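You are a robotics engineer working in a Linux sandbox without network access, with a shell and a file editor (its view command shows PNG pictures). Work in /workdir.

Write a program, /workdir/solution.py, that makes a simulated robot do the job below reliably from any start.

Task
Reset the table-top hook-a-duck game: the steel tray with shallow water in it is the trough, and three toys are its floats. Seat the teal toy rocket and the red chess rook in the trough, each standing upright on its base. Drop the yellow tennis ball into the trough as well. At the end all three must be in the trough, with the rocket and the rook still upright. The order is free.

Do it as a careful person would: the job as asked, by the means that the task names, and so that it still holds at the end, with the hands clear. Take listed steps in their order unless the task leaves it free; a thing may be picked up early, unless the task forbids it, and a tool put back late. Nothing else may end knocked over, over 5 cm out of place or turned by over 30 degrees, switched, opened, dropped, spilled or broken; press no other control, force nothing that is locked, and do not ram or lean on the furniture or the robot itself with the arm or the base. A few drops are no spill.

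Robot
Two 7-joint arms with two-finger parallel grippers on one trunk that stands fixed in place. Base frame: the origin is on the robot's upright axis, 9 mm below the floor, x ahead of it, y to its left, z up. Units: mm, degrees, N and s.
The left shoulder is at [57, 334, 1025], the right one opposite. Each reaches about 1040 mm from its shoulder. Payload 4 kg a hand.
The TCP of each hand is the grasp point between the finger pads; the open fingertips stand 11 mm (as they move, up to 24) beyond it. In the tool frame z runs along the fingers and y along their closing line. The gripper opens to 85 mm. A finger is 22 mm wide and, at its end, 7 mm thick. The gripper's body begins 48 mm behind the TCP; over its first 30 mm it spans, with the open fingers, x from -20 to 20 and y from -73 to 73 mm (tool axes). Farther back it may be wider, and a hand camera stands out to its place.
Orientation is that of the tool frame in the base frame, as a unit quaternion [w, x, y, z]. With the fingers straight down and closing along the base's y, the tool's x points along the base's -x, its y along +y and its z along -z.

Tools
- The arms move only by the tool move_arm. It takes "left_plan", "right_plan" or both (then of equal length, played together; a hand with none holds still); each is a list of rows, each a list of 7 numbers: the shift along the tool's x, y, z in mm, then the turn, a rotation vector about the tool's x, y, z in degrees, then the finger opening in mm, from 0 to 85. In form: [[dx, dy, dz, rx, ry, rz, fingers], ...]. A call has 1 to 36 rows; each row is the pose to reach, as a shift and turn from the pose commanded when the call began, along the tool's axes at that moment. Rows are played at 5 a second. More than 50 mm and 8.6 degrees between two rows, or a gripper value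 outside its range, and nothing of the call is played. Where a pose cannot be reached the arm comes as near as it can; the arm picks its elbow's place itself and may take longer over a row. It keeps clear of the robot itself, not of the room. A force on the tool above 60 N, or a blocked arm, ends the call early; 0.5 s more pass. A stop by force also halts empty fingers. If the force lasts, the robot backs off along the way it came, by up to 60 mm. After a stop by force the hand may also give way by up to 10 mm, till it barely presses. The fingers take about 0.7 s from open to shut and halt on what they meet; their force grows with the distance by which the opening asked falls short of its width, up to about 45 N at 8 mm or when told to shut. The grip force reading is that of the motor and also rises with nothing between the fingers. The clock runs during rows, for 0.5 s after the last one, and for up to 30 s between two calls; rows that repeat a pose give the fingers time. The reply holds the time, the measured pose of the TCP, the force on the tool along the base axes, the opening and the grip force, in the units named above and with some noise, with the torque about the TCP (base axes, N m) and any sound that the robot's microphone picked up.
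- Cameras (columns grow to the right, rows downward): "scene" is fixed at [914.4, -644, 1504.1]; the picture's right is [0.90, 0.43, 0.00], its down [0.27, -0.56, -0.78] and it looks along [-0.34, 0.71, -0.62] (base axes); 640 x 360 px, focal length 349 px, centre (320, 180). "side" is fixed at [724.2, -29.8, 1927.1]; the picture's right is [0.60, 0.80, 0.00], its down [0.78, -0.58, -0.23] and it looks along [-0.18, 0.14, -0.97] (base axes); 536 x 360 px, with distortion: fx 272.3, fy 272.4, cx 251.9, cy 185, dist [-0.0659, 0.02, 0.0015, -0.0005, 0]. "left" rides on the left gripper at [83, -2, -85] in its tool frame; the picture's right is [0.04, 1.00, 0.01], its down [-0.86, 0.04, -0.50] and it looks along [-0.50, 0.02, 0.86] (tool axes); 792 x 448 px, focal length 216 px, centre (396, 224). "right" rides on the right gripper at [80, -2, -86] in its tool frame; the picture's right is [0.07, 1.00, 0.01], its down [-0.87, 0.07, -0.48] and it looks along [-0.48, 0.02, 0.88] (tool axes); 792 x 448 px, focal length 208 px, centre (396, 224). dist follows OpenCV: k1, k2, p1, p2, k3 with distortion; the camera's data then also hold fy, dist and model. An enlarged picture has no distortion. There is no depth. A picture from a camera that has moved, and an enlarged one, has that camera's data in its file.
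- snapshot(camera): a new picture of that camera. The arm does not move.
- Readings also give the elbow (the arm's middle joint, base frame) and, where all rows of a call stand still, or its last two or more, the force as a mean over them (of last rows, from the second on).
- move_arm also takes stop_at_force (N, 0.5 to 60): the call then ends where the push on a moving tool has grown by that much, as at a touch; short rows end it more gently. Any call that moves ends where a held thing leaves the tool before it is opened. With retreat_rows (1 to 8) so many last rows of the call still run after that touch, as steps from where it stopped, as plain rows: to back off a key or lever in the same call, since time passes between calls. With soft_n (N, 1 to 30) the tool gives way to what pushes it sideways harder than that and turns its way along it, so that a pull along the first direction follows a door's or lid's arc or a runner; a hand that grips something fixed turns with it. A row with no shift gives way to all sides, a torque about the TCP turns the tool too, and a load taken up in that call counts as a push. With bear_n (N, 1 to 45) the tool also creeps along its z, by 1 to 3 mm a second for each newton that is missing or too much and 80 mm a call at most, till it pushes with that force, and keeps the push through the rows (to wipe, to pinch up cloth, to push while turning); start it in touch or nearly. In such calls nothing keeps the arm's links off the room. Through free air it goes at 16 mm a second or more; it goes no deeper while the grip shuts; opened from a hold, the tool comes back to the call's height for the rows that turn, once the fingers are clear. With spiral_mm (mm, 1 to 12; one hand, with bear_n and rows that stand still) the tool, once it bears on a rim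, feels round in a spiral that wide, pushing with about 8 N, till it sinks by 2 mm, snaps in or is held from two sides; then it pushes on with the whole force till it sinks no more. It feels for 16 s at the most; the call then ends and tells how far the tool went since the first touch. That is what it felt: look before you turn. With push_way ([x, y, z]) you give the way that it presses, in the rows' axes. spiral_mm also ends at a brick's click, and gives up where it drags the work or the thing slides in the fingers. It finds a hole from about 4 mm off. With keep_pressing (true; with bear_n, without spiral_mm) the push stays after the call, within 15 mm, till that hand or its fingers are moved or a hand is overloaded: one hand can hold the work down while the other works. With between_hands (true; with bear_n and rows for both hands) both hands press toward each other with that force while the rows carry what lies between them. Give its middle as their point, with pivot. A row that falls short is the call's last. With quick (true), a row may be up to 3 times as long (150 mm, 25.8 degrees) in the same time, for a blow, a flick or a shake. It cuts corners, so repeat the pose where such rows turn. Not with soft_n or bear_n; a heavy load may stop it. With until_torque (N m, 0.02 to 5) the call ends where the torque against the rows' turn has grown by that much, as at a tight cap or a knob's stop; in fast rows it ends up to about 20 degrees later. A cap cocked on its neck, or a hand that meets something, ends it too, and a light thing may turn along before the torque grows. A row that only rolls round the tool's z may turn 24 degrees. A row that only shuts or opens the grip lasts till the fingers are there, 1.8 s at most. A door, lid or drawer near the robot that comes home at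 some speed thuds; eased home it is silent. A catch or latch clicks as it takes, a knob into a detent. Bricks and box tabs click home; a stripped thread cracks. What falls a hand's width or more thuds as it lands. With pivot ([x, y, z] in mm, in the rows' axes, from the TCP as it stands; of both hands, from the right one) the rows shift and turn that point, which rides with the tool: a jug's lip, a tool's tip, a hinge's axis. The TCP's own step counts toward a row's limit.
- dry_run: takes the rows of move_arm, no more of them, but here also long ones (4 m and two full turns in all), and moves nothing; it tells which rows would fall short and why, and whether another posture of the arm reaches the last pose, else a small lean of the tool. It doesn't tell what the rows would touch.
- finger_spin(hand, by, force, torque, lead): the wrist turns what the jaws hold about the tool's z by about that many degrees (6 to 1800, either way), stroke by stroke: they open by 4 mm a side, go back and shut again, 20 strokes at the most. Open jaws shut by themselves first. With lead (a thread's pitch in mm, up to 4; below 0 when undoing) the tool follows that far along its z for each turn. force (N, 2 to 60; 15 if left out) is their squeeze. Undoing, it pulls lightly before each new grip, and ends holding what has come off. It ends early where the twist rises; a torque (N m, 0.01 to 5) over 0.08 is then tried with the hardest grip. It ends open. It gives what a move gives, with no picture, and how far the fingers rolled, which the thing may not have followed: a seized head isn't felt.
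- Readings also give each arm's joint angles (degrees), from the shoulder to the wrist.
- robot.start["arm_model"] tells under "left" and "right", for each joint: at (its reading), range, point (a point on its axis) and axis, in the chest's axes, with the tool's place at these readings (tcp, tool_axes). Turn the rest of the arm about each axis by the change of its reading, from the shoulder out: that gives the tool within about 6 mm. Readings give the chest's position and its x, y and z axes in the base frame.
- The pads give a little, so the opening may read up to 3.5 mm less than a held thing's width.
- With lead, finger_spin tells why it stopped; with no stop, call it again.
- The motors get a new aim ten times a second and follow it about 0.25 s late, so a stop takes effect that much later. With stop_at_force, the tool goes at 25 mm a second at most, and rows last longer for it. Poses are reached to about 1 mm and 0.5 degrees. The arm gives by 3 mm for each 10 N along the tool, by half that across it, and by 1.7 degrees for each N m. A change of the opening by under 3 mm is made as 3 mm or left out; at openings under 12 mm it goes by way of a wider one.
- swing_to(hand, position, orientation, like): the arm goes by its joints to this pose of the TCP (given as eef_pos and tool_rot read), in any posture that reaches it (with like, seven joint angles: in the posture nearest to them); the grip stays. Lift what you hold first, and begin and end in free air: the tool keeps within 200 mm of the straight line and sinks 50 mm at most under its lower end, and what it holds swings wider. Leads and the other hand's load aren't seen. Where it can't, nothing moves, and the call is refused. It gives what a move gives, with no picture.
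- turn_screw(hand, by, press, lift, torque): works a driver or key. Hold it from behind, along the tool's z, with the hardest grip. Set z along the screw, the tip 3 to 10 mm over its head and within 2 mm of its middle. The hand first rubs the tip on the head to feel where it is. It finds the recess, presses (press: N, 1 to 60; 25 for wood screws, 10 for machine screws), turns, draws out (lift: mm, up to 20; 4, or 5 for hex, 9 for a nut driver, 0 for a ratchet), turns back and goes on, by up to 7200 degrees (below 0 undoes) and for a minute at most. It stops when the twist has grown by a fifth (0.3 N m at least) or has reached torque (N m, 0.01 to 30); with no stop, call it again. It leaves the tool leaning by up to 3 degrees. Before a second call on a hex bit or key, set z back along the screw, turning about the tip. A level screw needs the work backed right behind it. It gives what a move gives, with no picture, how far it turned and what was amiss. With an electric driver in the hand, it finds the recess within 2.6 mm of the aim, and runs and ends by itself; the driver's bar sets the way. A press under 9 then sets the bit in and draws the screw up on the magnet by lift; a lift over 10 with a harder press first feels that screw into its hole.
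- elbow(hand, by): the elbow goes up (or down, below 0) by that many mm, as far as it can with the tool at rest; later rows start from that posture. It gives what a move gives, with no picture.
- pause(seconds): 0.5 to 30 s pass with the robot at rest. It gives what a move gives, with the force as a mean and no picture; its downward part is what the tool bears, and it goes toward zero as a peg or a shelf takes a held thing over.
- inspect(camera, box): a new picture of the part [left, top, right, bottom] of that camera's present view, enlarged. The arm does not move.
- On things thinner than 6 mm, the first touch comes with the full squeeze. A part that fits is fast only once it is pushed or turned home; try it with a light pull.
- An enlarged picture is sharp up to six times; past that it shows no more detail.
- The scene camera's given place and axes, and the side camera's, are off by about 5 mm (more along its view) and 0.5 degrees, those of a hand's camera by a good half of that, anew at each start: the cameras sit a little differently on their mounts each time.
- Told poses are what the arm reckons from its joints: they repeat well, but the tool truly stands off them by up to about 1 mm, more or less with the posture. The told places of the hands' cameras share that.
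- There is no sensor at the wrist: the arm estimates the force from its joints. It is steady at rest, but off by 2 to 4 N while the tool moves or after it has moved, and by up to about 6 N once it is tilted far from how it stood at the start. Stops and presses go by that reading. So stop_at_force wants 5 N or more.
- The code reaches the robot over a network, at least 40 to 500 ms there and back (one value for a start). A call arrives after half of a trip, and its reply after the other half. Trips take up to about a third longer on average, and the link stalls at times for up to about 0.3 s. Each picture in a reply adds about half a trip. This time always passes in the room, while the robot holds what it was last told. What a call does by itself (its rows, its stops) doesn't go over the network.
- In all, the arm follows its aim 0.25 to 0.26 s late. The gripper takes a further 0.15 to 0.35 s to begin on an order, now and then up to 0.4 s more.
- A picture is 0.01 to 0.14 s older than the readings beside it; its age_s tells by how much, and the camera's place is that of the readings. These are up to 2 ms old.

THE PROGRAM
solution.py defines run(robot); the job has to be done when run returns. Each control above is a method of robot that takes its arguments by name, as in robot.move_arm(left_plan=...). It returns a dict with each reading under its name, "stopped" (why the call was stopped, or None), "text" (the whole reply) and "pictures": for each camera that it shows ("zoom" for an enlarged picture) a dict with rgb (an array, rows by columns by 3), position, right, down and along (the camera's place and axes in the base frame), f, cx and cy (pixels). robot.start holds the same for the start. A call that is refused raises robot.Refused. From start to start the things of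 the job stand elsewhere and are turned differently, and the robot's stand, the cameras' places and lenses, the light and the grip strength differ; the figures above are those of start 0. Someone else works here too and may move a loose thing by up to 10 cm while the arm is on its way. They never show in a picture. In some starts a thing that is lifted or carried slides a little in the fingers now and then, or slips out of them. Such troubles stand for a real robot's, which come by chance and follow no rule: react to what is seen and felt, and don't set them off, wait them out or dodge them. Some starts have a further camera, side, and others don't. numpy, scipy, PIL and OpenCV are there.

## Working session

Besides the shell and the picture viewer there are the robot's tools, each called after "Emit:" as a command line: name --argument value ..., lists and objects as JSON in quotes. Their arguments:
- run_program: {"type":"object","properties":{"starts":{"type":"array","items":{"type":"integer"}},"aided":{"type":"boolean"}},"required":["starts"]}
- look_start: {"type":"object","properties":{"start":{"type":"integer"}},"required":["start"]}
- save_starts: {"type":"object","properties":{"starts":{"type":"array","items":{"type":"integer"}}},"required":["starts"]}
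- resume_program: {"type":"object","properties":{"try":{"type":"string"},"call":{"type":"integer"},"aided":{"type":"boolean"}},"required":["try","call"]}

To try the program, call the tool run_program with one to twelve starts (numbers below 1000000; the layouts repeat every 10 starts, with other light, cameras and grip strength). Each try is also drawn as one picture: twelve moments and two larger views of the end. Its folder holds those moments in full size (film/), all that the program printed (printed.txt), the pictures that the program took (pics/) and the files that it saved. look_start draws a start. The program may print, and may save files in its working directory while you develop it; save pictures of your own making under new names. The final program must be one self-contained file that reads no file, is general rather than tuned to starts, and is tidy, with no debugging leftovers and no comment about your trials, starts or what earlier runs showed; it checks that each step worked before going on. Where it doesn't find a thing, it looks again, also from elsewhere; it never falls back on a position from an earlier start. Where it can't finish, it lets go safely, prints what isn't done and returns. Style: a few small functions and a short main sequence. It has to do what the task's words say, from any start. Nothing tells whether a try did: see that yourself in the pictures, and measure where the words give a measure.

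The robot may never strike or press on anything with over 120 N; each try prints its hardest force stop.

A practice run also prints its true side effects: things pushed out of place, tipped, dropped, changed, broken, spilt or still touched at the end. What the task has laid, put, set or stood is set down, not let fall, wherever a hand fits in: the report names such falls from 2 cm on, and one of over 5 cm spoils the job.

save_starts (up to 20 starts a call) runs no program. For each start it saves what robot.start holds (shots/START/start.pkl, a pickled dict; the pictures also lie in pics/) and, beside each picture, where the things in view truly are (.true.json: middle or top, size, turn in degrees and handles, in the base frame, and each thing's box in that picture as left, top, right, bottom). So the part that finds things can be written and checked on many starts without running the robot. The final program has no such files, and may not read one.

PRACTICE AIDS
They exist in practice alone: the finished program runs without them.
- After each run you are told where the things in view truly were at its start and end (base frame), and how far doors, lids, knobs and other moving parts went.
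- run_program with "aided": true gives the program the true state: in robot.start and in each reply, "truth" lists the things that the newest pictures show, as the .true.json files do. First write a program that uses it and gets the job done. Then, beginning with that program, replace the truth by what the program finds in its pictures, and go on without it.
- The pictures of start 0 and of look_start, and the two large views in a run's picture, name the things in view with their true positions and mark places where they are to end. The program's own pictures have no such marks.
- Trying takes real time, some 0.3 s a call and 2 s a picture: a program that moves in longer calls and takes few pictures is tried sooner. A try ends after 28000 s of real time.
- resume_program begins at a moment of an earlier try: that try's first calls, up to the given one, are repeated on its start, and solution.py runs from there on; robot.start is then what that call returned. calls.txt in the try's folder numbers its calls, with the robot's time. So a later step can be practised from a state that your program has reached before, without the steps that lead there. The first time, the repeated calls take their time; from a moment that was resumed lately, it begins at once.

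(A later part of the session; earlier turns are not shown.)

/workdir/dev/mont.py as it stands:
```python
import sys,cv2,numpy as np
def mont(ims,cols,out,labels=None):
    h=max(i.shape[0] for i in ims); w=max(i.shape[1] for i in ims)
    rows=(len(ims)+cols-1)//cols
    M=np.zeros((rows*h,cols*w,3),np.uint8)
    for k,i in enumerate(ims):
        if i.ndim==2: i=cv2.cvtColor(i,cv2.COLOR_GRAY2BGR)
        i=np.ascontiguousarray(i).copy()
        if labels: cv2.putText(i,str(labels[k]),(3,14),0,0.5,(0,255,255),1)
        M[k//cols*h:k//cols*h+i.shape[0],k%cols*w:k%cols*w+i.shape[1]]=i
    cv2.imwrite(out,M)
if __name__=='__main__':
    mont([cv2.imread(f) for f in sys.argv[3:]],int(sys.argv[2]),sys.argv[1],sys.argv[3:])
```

View /workdir/tmp/a.png

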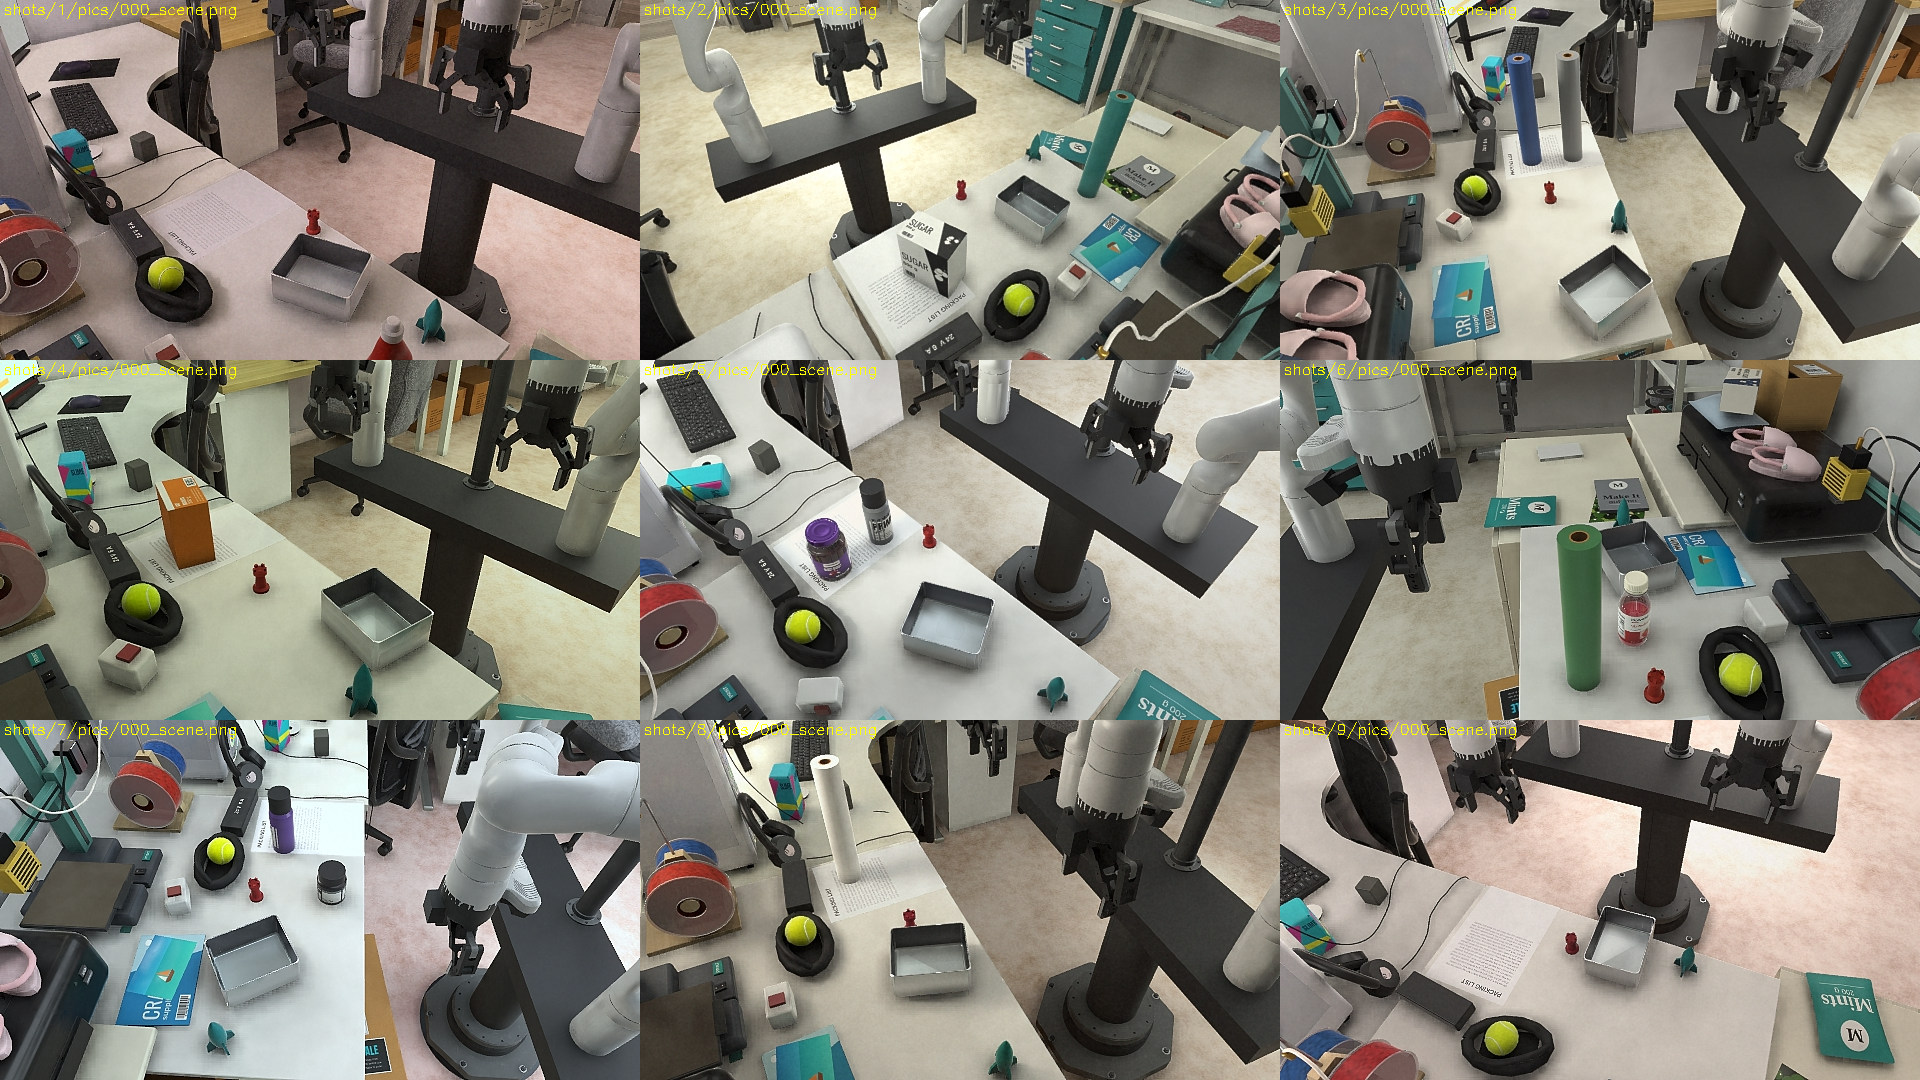

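View /workdir/tmp/b.png

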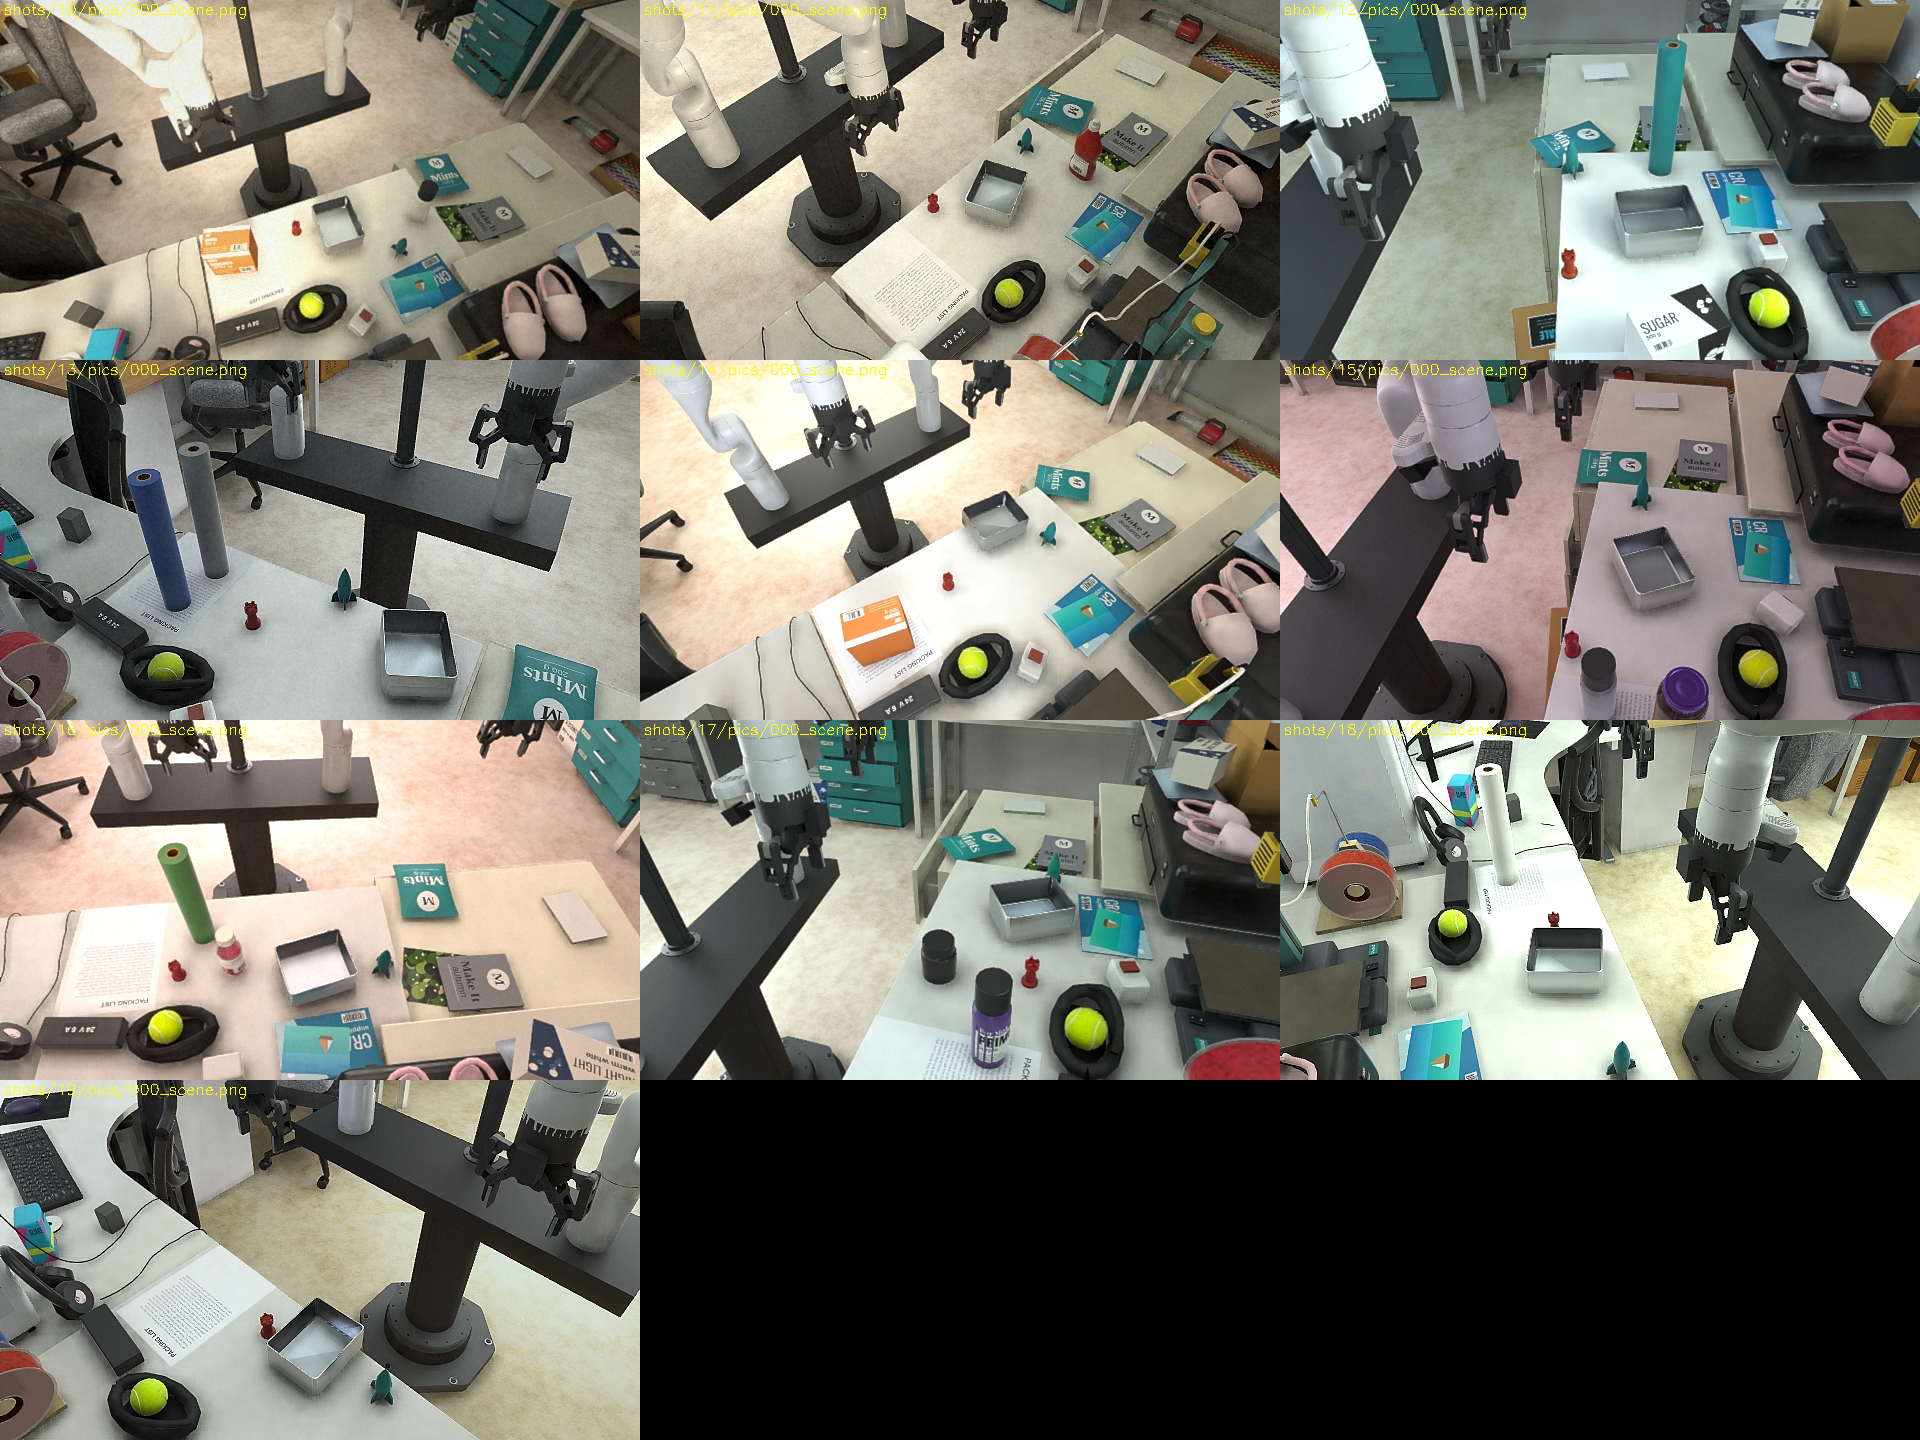

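```bash
cd /workdir; python3 dev/mont.py tmp/a.png 3 $(for i in 1 2 3 4 5 6 7 8 9; do echo shots/$i/pics/000_side.png; done)
python3 dev/mont.py tmp/b.png 2 $(for i in 2 6 7; do echo shots/$i/pics/000_right.png shots/$i/pics/000_left.png; done)
python3 -c "
import pickle,json,glob
for i in range(10):
    seen={}
    for f in glob.glob(f'shots/{i}/pics/*.true.json')+glob.glob(f'shots/{i+10}/pics/*.true.json'):
        for t in json.load(open(f))['things']:
            seen.setdefault(t['name'],t)
    print(i,[(k,v.get('centre'),v.get('size')) for k,v in seen.items() if k not in ('wash tank','packing list','headset cord')])
"
```

```text
0 [('toy rocket', [857.0, 151.0, 789.0], [56.0, 56.0, 94.0]), ('chess rook', [656.0, -111.0, 770.0], [33.0, 31.0, 56.0]), ('tennis ball', [897.0, -168.0, 779.0], [65.0, 65.0, 65.0]), ('steel wash tank', [707.0, 9.0, 777.0], [155.0, 126.0, 70.0]), ('biscuit box', [671.0, -316.0, 818.0], [126.0, 78.0, 151.0])]
1 [('toy rocket', [639.0, 258.0, 709.0], [55.0, 55.0, 85.0]), ('chess rook', [571.0, -70.0, 692.0], [32.0, 31.0, 50.0]), ('tennis ball', [873.0, -159.0, 702.0], [63.0, 63.0, 63.0]), ('steel wash tank', [683.0, 53.0, 698.0], [151.0, 123.0, 63.0]), ('washing-up liquid', [810.0, 280.0, 768.0], [74.0, 47.0, 203.0]), ('sweet bag', [605.0, 495.0, 634.0], [159.0, 205.0, 25.0])]
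2 [('toy rocket', [547.0, 415.0, 777.0], [55.0, 55.0, 95.0]), ('chess rook', [567.0, 118.0, 758.0], [33.0, 31.0, 56.0]), ('tennis ball', [913.0, 31.0, 766.0], [64.0, 64.0, 64.0]), ('steel wash tank', [733.0, 229.0, 765.0], [153.0, 124.0, 70.0]), ('sugar box', [743.0, -74.0, 806.0], [124.0, 77.0, 151.0]), ('craft vinyl roll', [752.0, 439.0, 886.0], [57.0, 57.0, 312.0])]
3 [('toy rocket', [532.0, 96.0, 783.0], [54.0, 54.0, 94.0]), ('chess rook', [676.0, -36.0, 764.0], [32.0, 30.0, 56.0]), ('tennis ball', [859.0, -90.0, 770.0], [62.0, 62.0, 62.0]), ('steel wash tank', [615.0, 282.0, 771.0], [149.0, 121.0, 70.0]), ('craft vinyl roll', [585.0, -198.0, 890.0], [56.0, 56.0, 309.0]), ('sweet bag', [531.0, 521.0, 700.0], [153.0, 193.0, 29.0])]
4 [('toy rocket', [770.0, 274.0, 791.0], [60.0, 60.0, 95.0]), ('chess rook', [702.0, -64.0, 771.0], [35.0, 34.0, 57.0]), ('tennis ball', [917.0, -153.0, 782.0], [70.0, 70.0, 70.0]), ('steel wash tank', [626.0, 178.0, 778.0], [167.0, 136.0, 71.0]), ('biscuit box', [730.0, -289.0, 819.0], [136.0, 83.0, 152.0]), ('sweet bag', [610.0, 537.0, 707.0], [154.0, 195.0, 30.0])]
5 [('toy rocket', [631.0, 375.0, 787.0], [59.0, 59.0, 96.0]), ('chess rook', [546.0, -80.0, 767.0], [35.0, 33.0, 57.0]), ('tennis ball', [901.0, -72.0, 777.0], [69.0, 69.0, 69.0]), ('steel wash tank', [679.0, 133.0, 774.0], [164.0, 133.0, 72.0]), ('spray primer can', [617.0, -180.0, 826.0], [62.0, 59.0, 174.0]), ('lid', [758.0, -179.0, 871.0], [74.0, 73.0, 14.0]), ('jar of beetroot', [758.0, -179.0, 807.0], [86.0, 86.0, 136.0])]
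6 [('toy rocket', [754.0, 390.0, 766.0], [60.0, 60.0, 93.0]), ('chess rook', [742.0, -107.0, 747.0], [35.0, 34.0, 55.0]), ('tennis ball', [886.0, -107.0, 758.0], [70.0, 70.0, 70.0]), ('steel wash tank', [756.0, 225.0, 754.0], [166.0, 135.0, 69.0]), ('craft vinyl roll', [625.0, -59.0, 872.0], [62.0, 62.0, 306.0]), ('lid', [725.0, 26.0, 861.0], [42.0, 42.0, 15.0]), ('sweet bag', [481.0, 557.0, 684.0], [163.0, 197.0, 27.0]), ('smoothie bottle', [725.0, 26.0, 792.0], [58.0, 58.0, 146.0])]
7 [('toy rocket', [857.0, 342.0, 852.0], [62.0, 62.0, 104.0]), ('chess rook', [806.0, -36.0, 831.0], [36.0, 35.0, 62.0]), ('tennis ball', [904.0, -166.0, 840.0], [72.0, 72.0, 72.0]), ('steel wash tank', [798.0, 172.0, 839.0], [171.0, 139.0, 77.0]), ('resin bottle', [614.0, -39.0, 847.0], [75.0, 71.0, 94.0]), ('spray primer can', [739.0, -218.0, 895.0], [64.0, 61.0, 188.0])]
8 [('toy rocket', [599.0, 319.0, 783.0], [55.0, 55.0, 94.0]), ('chess rook', [645.0, -44.0, 764.0], [32.0, 30.0, 56.0]), ('tennis ball', [867.0, -100.0, 772.0], [63.0, 63.0, 63.0]), ('steel wash tank', [642.0, 74.0, 771.0], [151.0, 123.0, 70.0]), ('craft vinyl roll', [728.0, -269.0, 891.0], [57.0, 57.0, 310.0]), ('sweet bag', [531.0, 537.0, 701.0], [141.0, 201.0, 29.0])]
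9 [('toy rocket', [616.0, 215.0, 699.0], [54.0, 54.0, 84.0]), ('chess rook', [665.0, -34.0, 682.0], [31.0, 30.0, 50.0]), ('tennis ball', [912.0, -64.0, 692.0], [62.0, 62.0, 62.0]), ('steel wash tank', [635.0, 70.0, 689.0], [148.0, 120.0, 63.0]), ('power brick', [889.0, -235.0, 674.0], [157.0, 55.0, 33.0]), ('gaming headset', [912.0, -420.0, 729.0], [176.0, 81.0, 208.0]), ('wall charger', [701.0, -567.0, 666.0], [43.0, 43.0, 62.0])]
```

View /workdir/tmp/a.png

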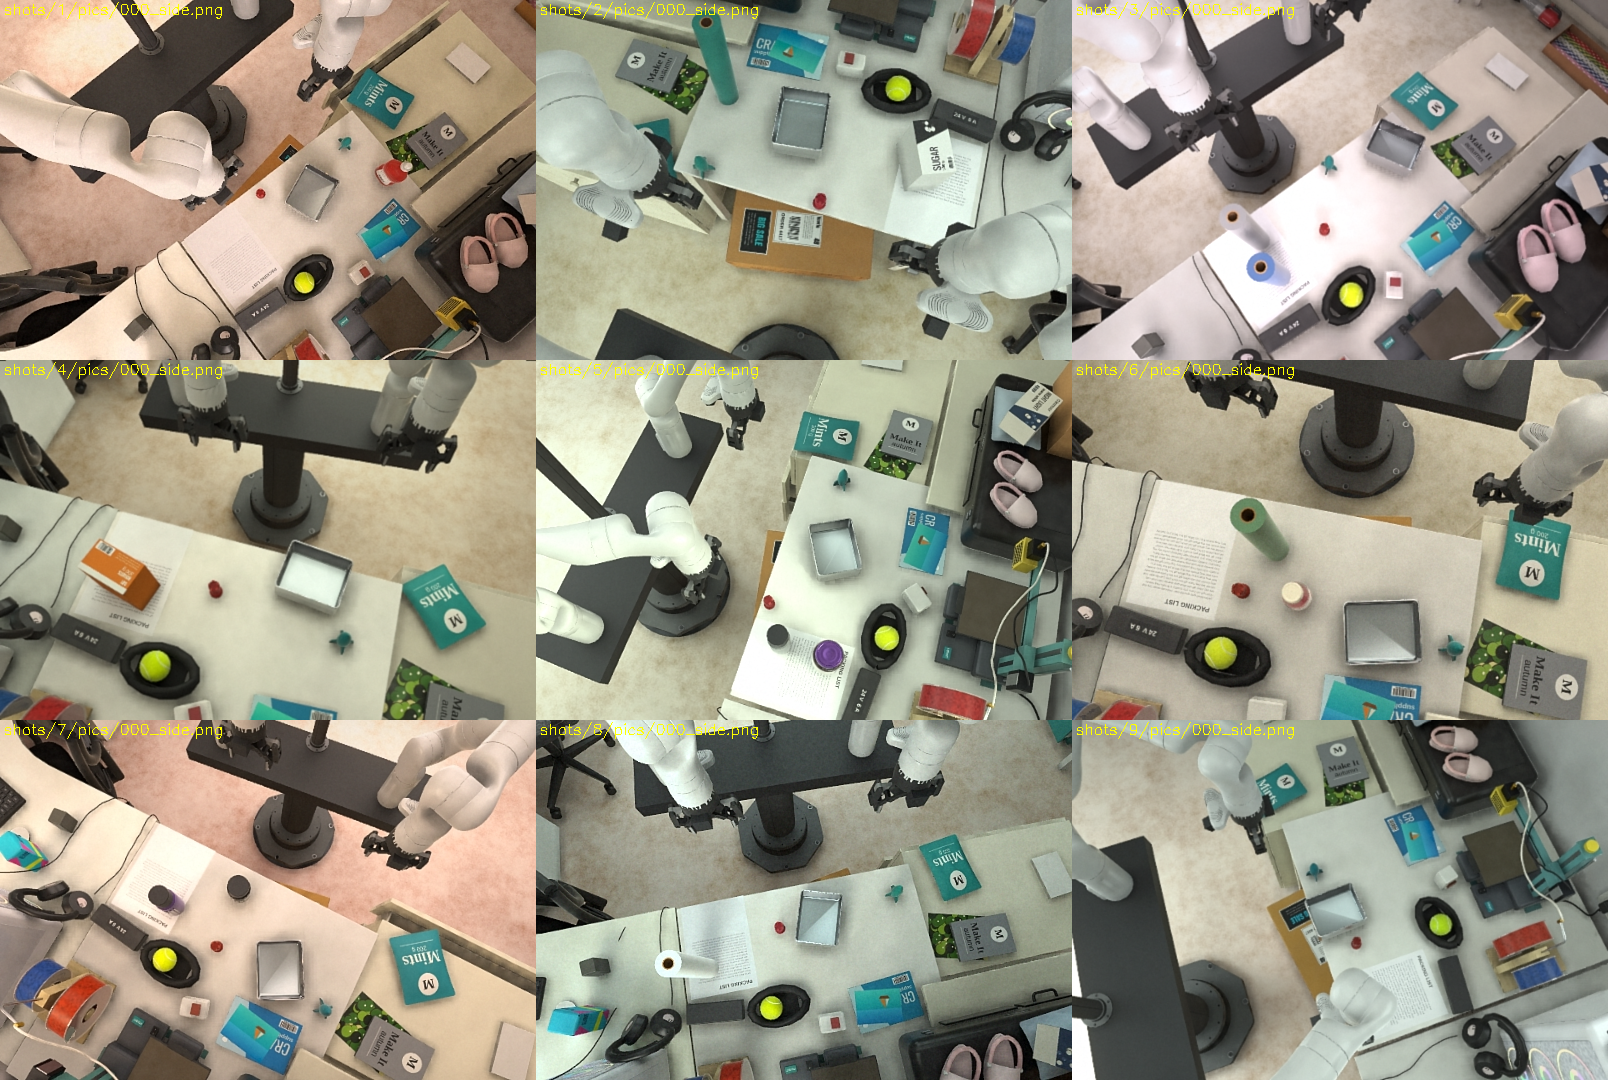

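View /workdir/tmp/b.png

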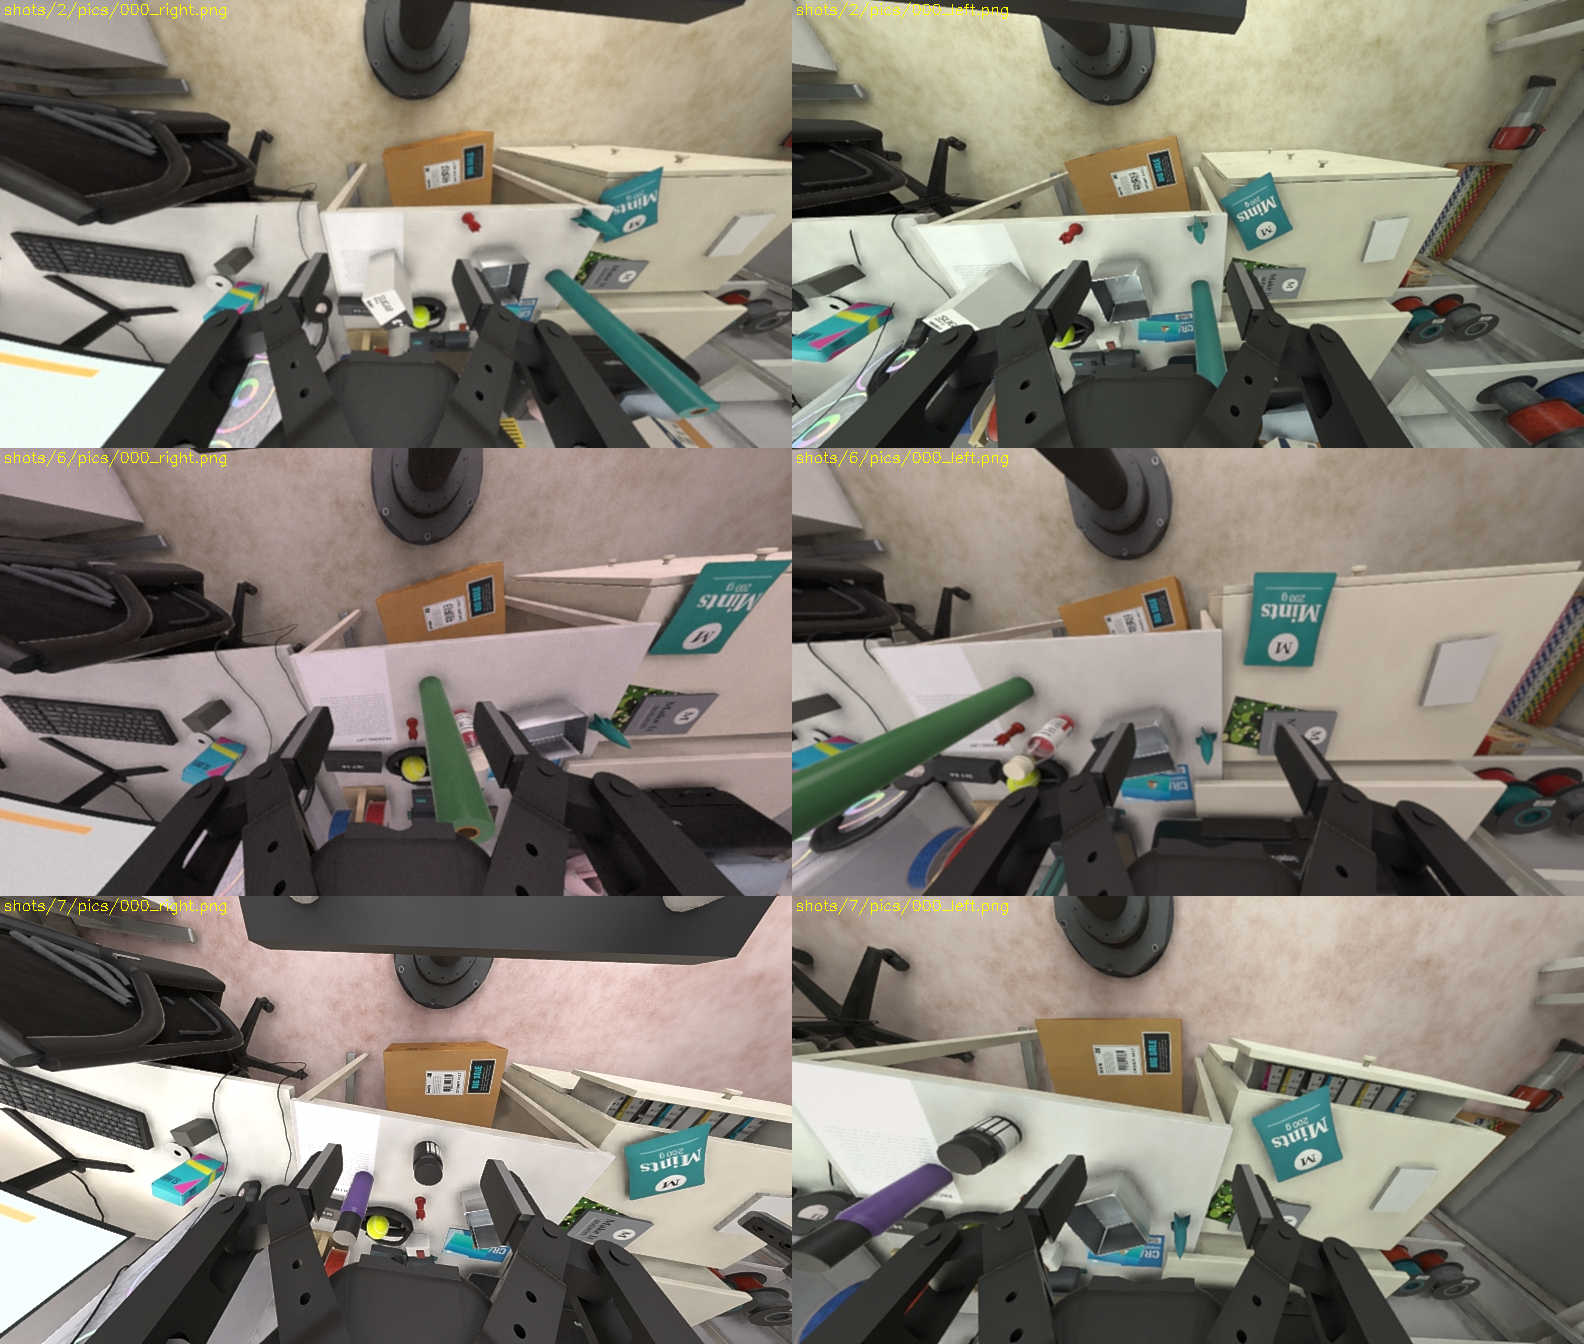

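```bash
cd /workdir; cat > solution.py <<'E'
import numpy as np, pickle
from scipy.spatial.transform import Rotation as Rot
def proj(p,X):
    d=np.array(X)-p['position']; z=d@p['along']
    return np.array([p['cx']+p['f']*(d@p['right'])/z,p['cy']+p['f']*(d@p['down'])/z]),z
def zoom(robot,cam,p,X,r):
    (u,v),z=proj(p,X); h=r*p['f']/z
    o=robot.inspect(camera=cam,box=[int(u-h),int(v-h),int(u+h),int(v+h)])
    q=o['pictures']['zoom']; print(o['text'][:300],{a:(b if a!='rgb' else b.shape) for a,b in q.items()})
def frame(yaw,tilt):
    return (Rot.from_euler('z',yaw,degrees=True)*Rot.from_euler('y',-tilt,degrees=True)*Rot.from_euler('x',180,degrees=True))
def quat(R):
    x,y,z,w=R.as_quat(); return [w,x,y,z]
def run(robot):
    s=robot.start
    T={t['name']:t for t in s['truth']}
    sc=s['pictures']['scene']
    for n,r in(('toy rocket',60),('chess rook',40),('tennis ball',100),('steel wash tank',120)):
        zoom(robot,'scene',sc,T[n]['centre'],r)
    o=robot.swing_to(hand='left',position=[480,250,1150],orientation=quat(frame(0,30)),like=[0,10,0,80,0,60,0])
    print(o['text'],o.keys(),o['pictures'].keys())
    o=robot.swing_to(hand='right',position=[480,-150,1150],orientation=quat(frame(0,30)),like=[0,10,0,80,0,60,0])
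    print(o['text'])
    o=robot.snapshot(camera='left'); print(o['text'],o.keys())
    o=robot.inspect(camera='left',box=[200,50,600,300]); print({a:(b if a!='rgb' else b.shape) for a,b in o['pictures']['zoom'].items()})
    o=robot.inspect(camera='left',box=[100.5,50,700,250]); print({a:(b if a!='rgb' else b.shape) for a,b in o['pictures']['zoom'].items()})
    o=robot.dry_run(left_plan=[[0,0,200,0,0,0,85],[400,0,500,0,0,0,85]]); print(o)
    o=robot.move_arm(right_plan=[[0,0,40*k,0,0,0,85] for k in range(1,7)]); print(o['text'],o['pictures'].keys())
    zoom(robot,'scene',sc,np.array(o['right_eef_pos'])+[-50,0,90],170)
    zoom(robot,'side',s['pictures']['side'],np.array(o['right_eef_pos'])+[-50,0,90],170)
    o=robot.snapshot(camera='left')
E
```

```text
(no output)
```

Emit:
run_program --starts '[4]' --aided true

```text
start 4: the program crashed; ended at 0 s after 1 calls; force stops 0; side effects: none; picture: runs/002_start4/film.png
truly, at the start (base frame, mm): toy rocket middle [770.0, 274.0, 791.0], turned -82.0 degrees; wash tank top [626.0, 178.0, 746.0], turned -10.0 degrees; chess rook middle [702.0, -64.0, 771.0], turned -179.0 degrees; tennis ball middle [917.0, -153.0, 782.0], turned -89.0 degrees; steel wash tank middle [626.0, 178.0, 778.0], turned 80.0 degrees; biscuit box middle [730.0, -289.0, 819.0], turned -108.0 degrees; packing list middle [683.0, -291.0, 743.0], its own corners [[538.0, -170.0, 743.0], [520.0, -388.0, 744.0], [829.0, -413.0, 744.0], [846.0, -195.0, 743.0]], 100% lying open; sweet bag middle [610.0, 537.0, 707.0], turned -53.0 degrees
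truly, at the end (base frame, mm): toy rocket middle [770.0, 274.0, 791.0], turned -82.0 degrees; wash tank top [626.0, 178.0, 746.0], turned -10.0 degrees; chess rook middle [702.0, -64.0, 771.0], turned -179.0 degrees; tennis ball middle [917.0, -153.0, 782.0], turned -89.0 degrees; steel wash tank middle [626.0, 178.0, 778.0], turned 80.0 degrees; biscuit box middle [730.0, -289.0, 819.0], turned -108.0 degrees; packing list middle [683.0, -291.0, 743.0], its own corners [[538.0, -170.0, 743.0], [520.0, -388.0, 744.0], [829.0, -413.0, 744.0], [846.0, -195.0, 743.0]], 100% lying open; sweet bag middle [610.0, 537.0, 707.0], turned -53.0 degrees
Traceback (most recent call last):
  File "solution.py", line 19, in run
    zoom(robot,'scene',sc,T[n]['centre'],r)
    ~~~~^^^^^^^^^^^^^^^^^^^^^^^^^^^^^^^^^^^
  File "solution.py", line 8, in zoom
    o=robot.inspect(camera=cam,box=[int(u-h),int(v-h),int(u+h),int(v+h)])
Refused: 362 is not a number from 0 to 360
```

```bash
cd /workdir; sed -i 's/box=\[int(u-h),int(v-h),int(u+h),int(v+h)\]/box=[max(0,int(u-h)),max(0,int(v-h)),min(p["rgb"].shape[1],int(u+h)),min(p["rgb"].shape[0],int(v+h))]/' solution.py
```

```text
(no output)
```

Emit:
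run_program --starts '[4]' --aided true

```text
start 4: the program ran to its end; ended at 28 s after 14 calls; force stops 0; side effects: none; picture: runs/003_start4/film.png
truly, at the start (base frame, mm): toy rocket middle [770.0, 274.0, 791.0], turned -82.0 degrees; wash tank top [626.0, 178.0, 746.0], turned -10.0 degrees; chess rook middle [702.0, -64.0, 771.0], turned -179.0 degrees; tennis ball middle [917.0, -153.0, 782.0], turned -89.0 degrees; steel wash tank middle [626.0, 178.0, 778.0], turned 80.0 degrees; biscuit box middle [730.0, -289.0, 819.0], turned -108.0 degrees; packing list middle [683.0, -291.0, 743.0], its own corners [[538.0, -170.0, 743.0], [520.0, -388.0, 744.0], [829.0, -413.0, 744.0], [846.0, -195.0, 743.0]], 100% lying open; sweet bag middle [610.0, 537.0, 707.0], turned -53.0 degrees
truly, at the end (base frame, mm): toy rocket middle [770.0, 274.0, 791.0], turned -82.0 degrees; wash tank top [626.0, 178.0, 746.0], turned -10.0 degrees; chess rook middle [702.0, -64.0, 771.0], turned -179.0 degrees; tennis ball middle [917.0, -153.0, 782.0], turned -89.0 degrees; steel wash tank middle [626.0, 178.0, 778.0], turned 80.0 degrees; biscuit box middle [730.0, -289.0, 819.0], turned -108.0 degrees; packing list middle [683.0, -291.0, 743.0], its own corners [[538.0, -170.0, 743.0], [520.0, -388.0, 744.0], [829.0, -413.0, 744.0], [846.0, -195.0, 743.0]], 100% lying open; ball holder middle [922.0, -145.0, 777.0], turned -95.0 degrees; power brick middle [885.0, -341.0, 762.0], turned -101.0 degrees
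d (1 is at the shoulder); short by 152.0 mm and 0.0 degrees; no clear posture reaches the last pose from here)', 'left hand would fall short': 'row 2 (row 2: joint 4 at its end (1 is at the shoulder); short by 152.0 mm and 0.0 degrees; no clear posture reaches the last pose from here)', 'truth': [{'name': 'toy rocket', 'centre': [770.0, 274.0, 791.0], 'size': [60.0, 60.0, 95.0], 'yaw': -82.0, 'tilt': 0, 'foot_top_z': [743.0, 838.0]}, {'name': 'wash tank', 'top': [626.0, 178.0, 746.0], 'size': [115.0, 146.0], 'yaw': -10.0}, {'name': 'chess rook', 'centre': [702.0, -64.0, 771.0], 'size': [35.0, 34.0, 57.0], 'yaw': -179.0, 'tilt': 0, 'foot_top_z': [743.0, 800.0]}, {'name': 'tennis ball', 'centre': [917.0, -153.0, 782.0], 'size': [70.0, 70.0, 70.0], 'yaw': -89.0, 'tilt': 0, 'foot_top_z': [747.0, 817.0]}, {'name': 'steel wash tank', 'centre': [626.0, 178.0, 778.0], 'size': [167.0, 136.0, 71.0], 'yaw': 80.0, 'tilt': 0, 'foot_top_z': [743.0, 814.0]}, {'name': 'biscuit box', 'centre': [730.0, -289.0, 819.0], 'size': [136.0, 83.0, 152.0], 'yaw': -108.0, 'tilt': 0, 'foot_top_z': [743.0, 895.0]}], 'pictures': {}}
time: 26.1
left_eef_pos: [480.0, 250.0, 1150.2]
left_tool_rot: [0.0, 0.967, -0.001, 0.256]
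left_ft_force: [-0.3, -1.1, -1.1]
left_ft_torque: [0.1, 0.05, 0.07]
left_width: 85.1
left_gripper_force: 0.1
left_joint angles: [-2.3, -4.5, -16.9, 99.0, 7.2, 56.7, -17.2]
left_elbow: [24.9, 334.0, 1443.9]
right_eef_pos: [599.6, -150.6, 941.7]
right_tool_rot: [0.0, 0.966, 0.0, 0.258]
right_ft_force: [0.5, 1.6, 0.0]
right_ft_torque: [-0.38, 0.0, -0.15]
right_width: 85.1
right_gripper_force: 0.0
right_joint angles: [29.0, 25.1, 5.8, 103.5, 22.2, 25.7, -42.2]
right_elbow: [219.0, -247.9, 1405.9]
right joints allow a turn about the tool's z of: [210.0, -250.0]
chest position: [-0.1, 0.0, 1024.7]
chest axes: [[1.0, 0.0, 0.0001], [0.0, 1.0, 0.0], [-0.0001, 0.0, 1.0]] dict_keys([])
2.42 times; it has an f, cx and cy of its own {'position': array([1175.5,  589.8, 1402.9]), 'right': array([-0.7118,  0.7023,  0.    ]), 'down': array([ 0.3926,  0.3979, -0.8292]), 'along': array([-0.5823, -0.5902, -0.559 ]), 'f': 1194.9, 'cx': 409.4, 'cy': 434.9, 'age_s': 0.084, 'rgb': (360, 640, 3)}
2.19 times; it has an f, cx and cy of its own {'position': array([ 975.3,  128.5, 1742. ]), 'right': array([-0.1954,  0.9807,  0.    ]), 'down': array([ 0.8983,  0.179 , -0.4014]), 'along': array([-0.3936, -0.0784, -0.9159]), 'f': 866.2, 'cx': 468.3, 'cy': 333.3, 'age_s': 0.095, 'rgb': (357, 536, 3)}
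```

```bash
cd /workdir; ls runs runs/003_start4 runs/003_start4/pics; cat runs/003_start4/calls.txt | cut -c1-200; cut -c1-420 runs/003_start4/printed.txt | grep -v -E "^(left_|right_|chest)" | head -40;  grep -E "joint angles|elbow" runs/003_start4/printed.txt | head -8
```

```text
runs:
002_start4
003_start4

runs/003_start4:
calls.txt
film
film.png
pics
printed.txt
solution.py

runs/003_start4/pics:
000_left.json
000_left.png
000_right.json
000_right.png
000_scene.json
000_scene.png
000_side.json
000_side.png
001_zoom.json
001_zoom.png
002_zoom.json
002_zoom.png
003_zoom.json
003_zoom.png
004_zoom.json
004_zoom.png
009_left.json
009_left.png
010_zoom.json
010_zoom.png
011_zoom.json
011_zoom.png
014_zoom.json
014_zoom.png
015_zoom.json
015_zoom.png
017_left.json
017_left.png
1 0.2 s inspect
2 0.8 s inspect
3 1.4 s inspect
4 2.0 s inspect
5 11.7 s swing_to
6 21.6 s swing_to
7 22.1 s snapshot
8 22.8 s inspect
9 23.4 s inspect
10 24.0 s dry_run
11 26.1 s move_arm
12 26.5 s inspect
13 27.1 s inspect
14 27.6 s snapshot
4.80 times; it has an f, cx and cy of its own {'position': array([1175.5,  589.8, 1402.9]), 'right': array([-0.7118,  0.7023,  0.    ]), 'down': array([ 0.3926,  0.3979, -0.8292]), 'along': array([-0.5823, -0.5902, -0.559 ]), 'f': 2373.8, 'cx': 113.6, 'cy': -504.0, 'age_s': 0.088, 'rgb': (360, 640, 3)}
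9.23 times; it has an f, cx and cy of its own {'position': array([1175.5,  589.8, 1402.9]), 'right': array([-0.7118,  0.7023,  0.    ]), 'down': array([ 0.3926,  0.3979, -0.8292]), 'along': array([-0.5823, -0.5902, -0.559 ]), 'f': 4565.0, 'cx': 878.5, 'cy': -166.2, 'age_s': 0.098, 'rgb': (360, 640, 3)}
3.40 times; it has an f, cx and cy of its own {'position': array([1175.5,  589.8, 1402.9]), 'right': array([-0.7118,  0.7023,  0.    ]), 'down': array([ 0.3926,  0.3979, -0.8292]), 'along': array([-0.5823, -0.5902, -0.559 ]), 'f': 1679.6, 'cx': 927.9, 'cy': -30.6, 'age_s': 0.094, 'rgb': (360, 640, 3)}
2.77 times; it has an f, cx and cy of its own {'position': array([1175.5,  589.8, 1402.9]), 'right': array([-0.7118,  0.7023,  0.    ]), 'down': array([ 0.3926,  0.3979, -0.8292]), 'along': array([-0.5823, -0.5902, -0.559 ]), 'f': 1369.5, 'cx': 167.7, 'cy': -27.7, 'age_s': 0.11, 'rgb': (360, 640, 3)}
time: 11.7
time: 21.6
taken dict_keys(['stopped', 'text', 'taken', 'truth', 'pictures'])
{'position': array([ 510.2,  255. , 1265.7]), 'right': array([-0.0403, -0.9991, -0.0125]), 'down': array([-0.9871,  0.0418, -0.1545]), 'along': array([ 0.1549,  0.0061, -0.9879]), 'f': 323.3, 'cx': 388.8, 'cy': 311.8, 'age_s': 0.089, 'rgb': (448, 792, 3)}
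{'position': array([ 510.2,  255. , 1265.7]), 'right': array([-0.0403, -0.9991, -0.0125]), 'down': array([-0.9871,  0.0418, -0.1545]), 'along': array([ 0.1549,  0.0061, -0.9879]), 'f': 238.3, 'cx': 390.4, 'cy': 295.9, 'age_s': 0.093, 'rgb': (448, 792, 3)}
{'stopped': None, 'text': 'left hand would fall short: row 2 (row 2: joint 4 at its end (1 is at the shoulder); short by 152.0 mm and 0.0 degrees; no clear posture reaches the last pose from here)', 'left hand would fall short': 'row 2 (row 2: joint 4 at its end (1 is at the shoulder); short by 152.0 mm and 0.0 degrees; no clear posture reaches the last pose from here)', 'truth': [{'name': 'toy rocket', 'centre': [77
time: 26.1
right joints allow a turn about the tool's z of: [210.0, -250.0]
2.42 times; it has an f, cx and cy of its own {'position': array([1175.5,  589.8, 1402.9]), 'right': array([-0.7118,  0.7023,  0.    ]), 'down': array([ 0.3926,  0.3979, -0.8292]), 'along': array([-0.5823, -0.5902, -0.559 ]), 'f': 1194.9, 'cx': 409.4, 'cy': 434.9, 'age_s': 0.084, 'rgb': (360, 640, 3)}
2.19 times; it has an f, cx and cy of its own {'position': array([ 975.3,  128.5, 1742. ]), 'right': array([-0.1954,  0.9807,  0.    ]), 'down': array([ 0.8983,  0.179 , -0.4014]), 'along': array([-0.3936, -0.0784, -0.9159]), 'f': 866.2, 'cx': 468.3, 'cy': 333.3, 'age_s': 0.095, 'rgb': (357, 536, 3)}
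left_joint angles: [-2.4, -4.5, -16.9, 98.9, 7.2, 56.7, -17.2]
left_elbow: [24.9, 334.0, 1443.9]
right_joint angles: [11.3, 24.0, -30.2, 81.7, 12.1, 77.6, 138.0]
right_elbow: [226.0, -302.9, 1411.2]
chest axes: [[1.0, 0.0, 0.0], [0.0, 1.0, 0.0], [0.0, 0.0, 1.0]] dict_keys(['stopped', 'text', 'time', 'left_eef_pos', 'left_tool_rot', 'left_ft_force', 'left_ft_torque', 'left_width', 'left_gripper_force', 'left_joint angles', 'left_elbow', 'right_eef_pos', 'right_tool_rot', 'right_ft_force', 'right_ft_torque', 'right_width', 'right_gripper_force', 'right_joint angles', 'right_elbow', 'chest position', 'chest axes', 'truth', 'pictures']) dict_keys([])
left_joint angles: [-2.3, -4.5, -16.9, 98.9, 7.2, 56.7, -17.2]
left_elbow: [24.9, 334.0, 1443.9]
right_joint angles: [29.0, 1.2, -5.2, 93.8, 19.0, 60.9, -39.6]
```

```bash
cd /workdir; P=runs/003_start4/pics; python3 dev/mont.py tmp/a.png 2 $P/001_zoom.png $P/002_zoom.png $P/003_zoom.png $P/004_zoom.png $P/014_zoom.png $P/015_zoom.png $P/010_zoom.png $P/017_left.png
```

```text
(no output)
```

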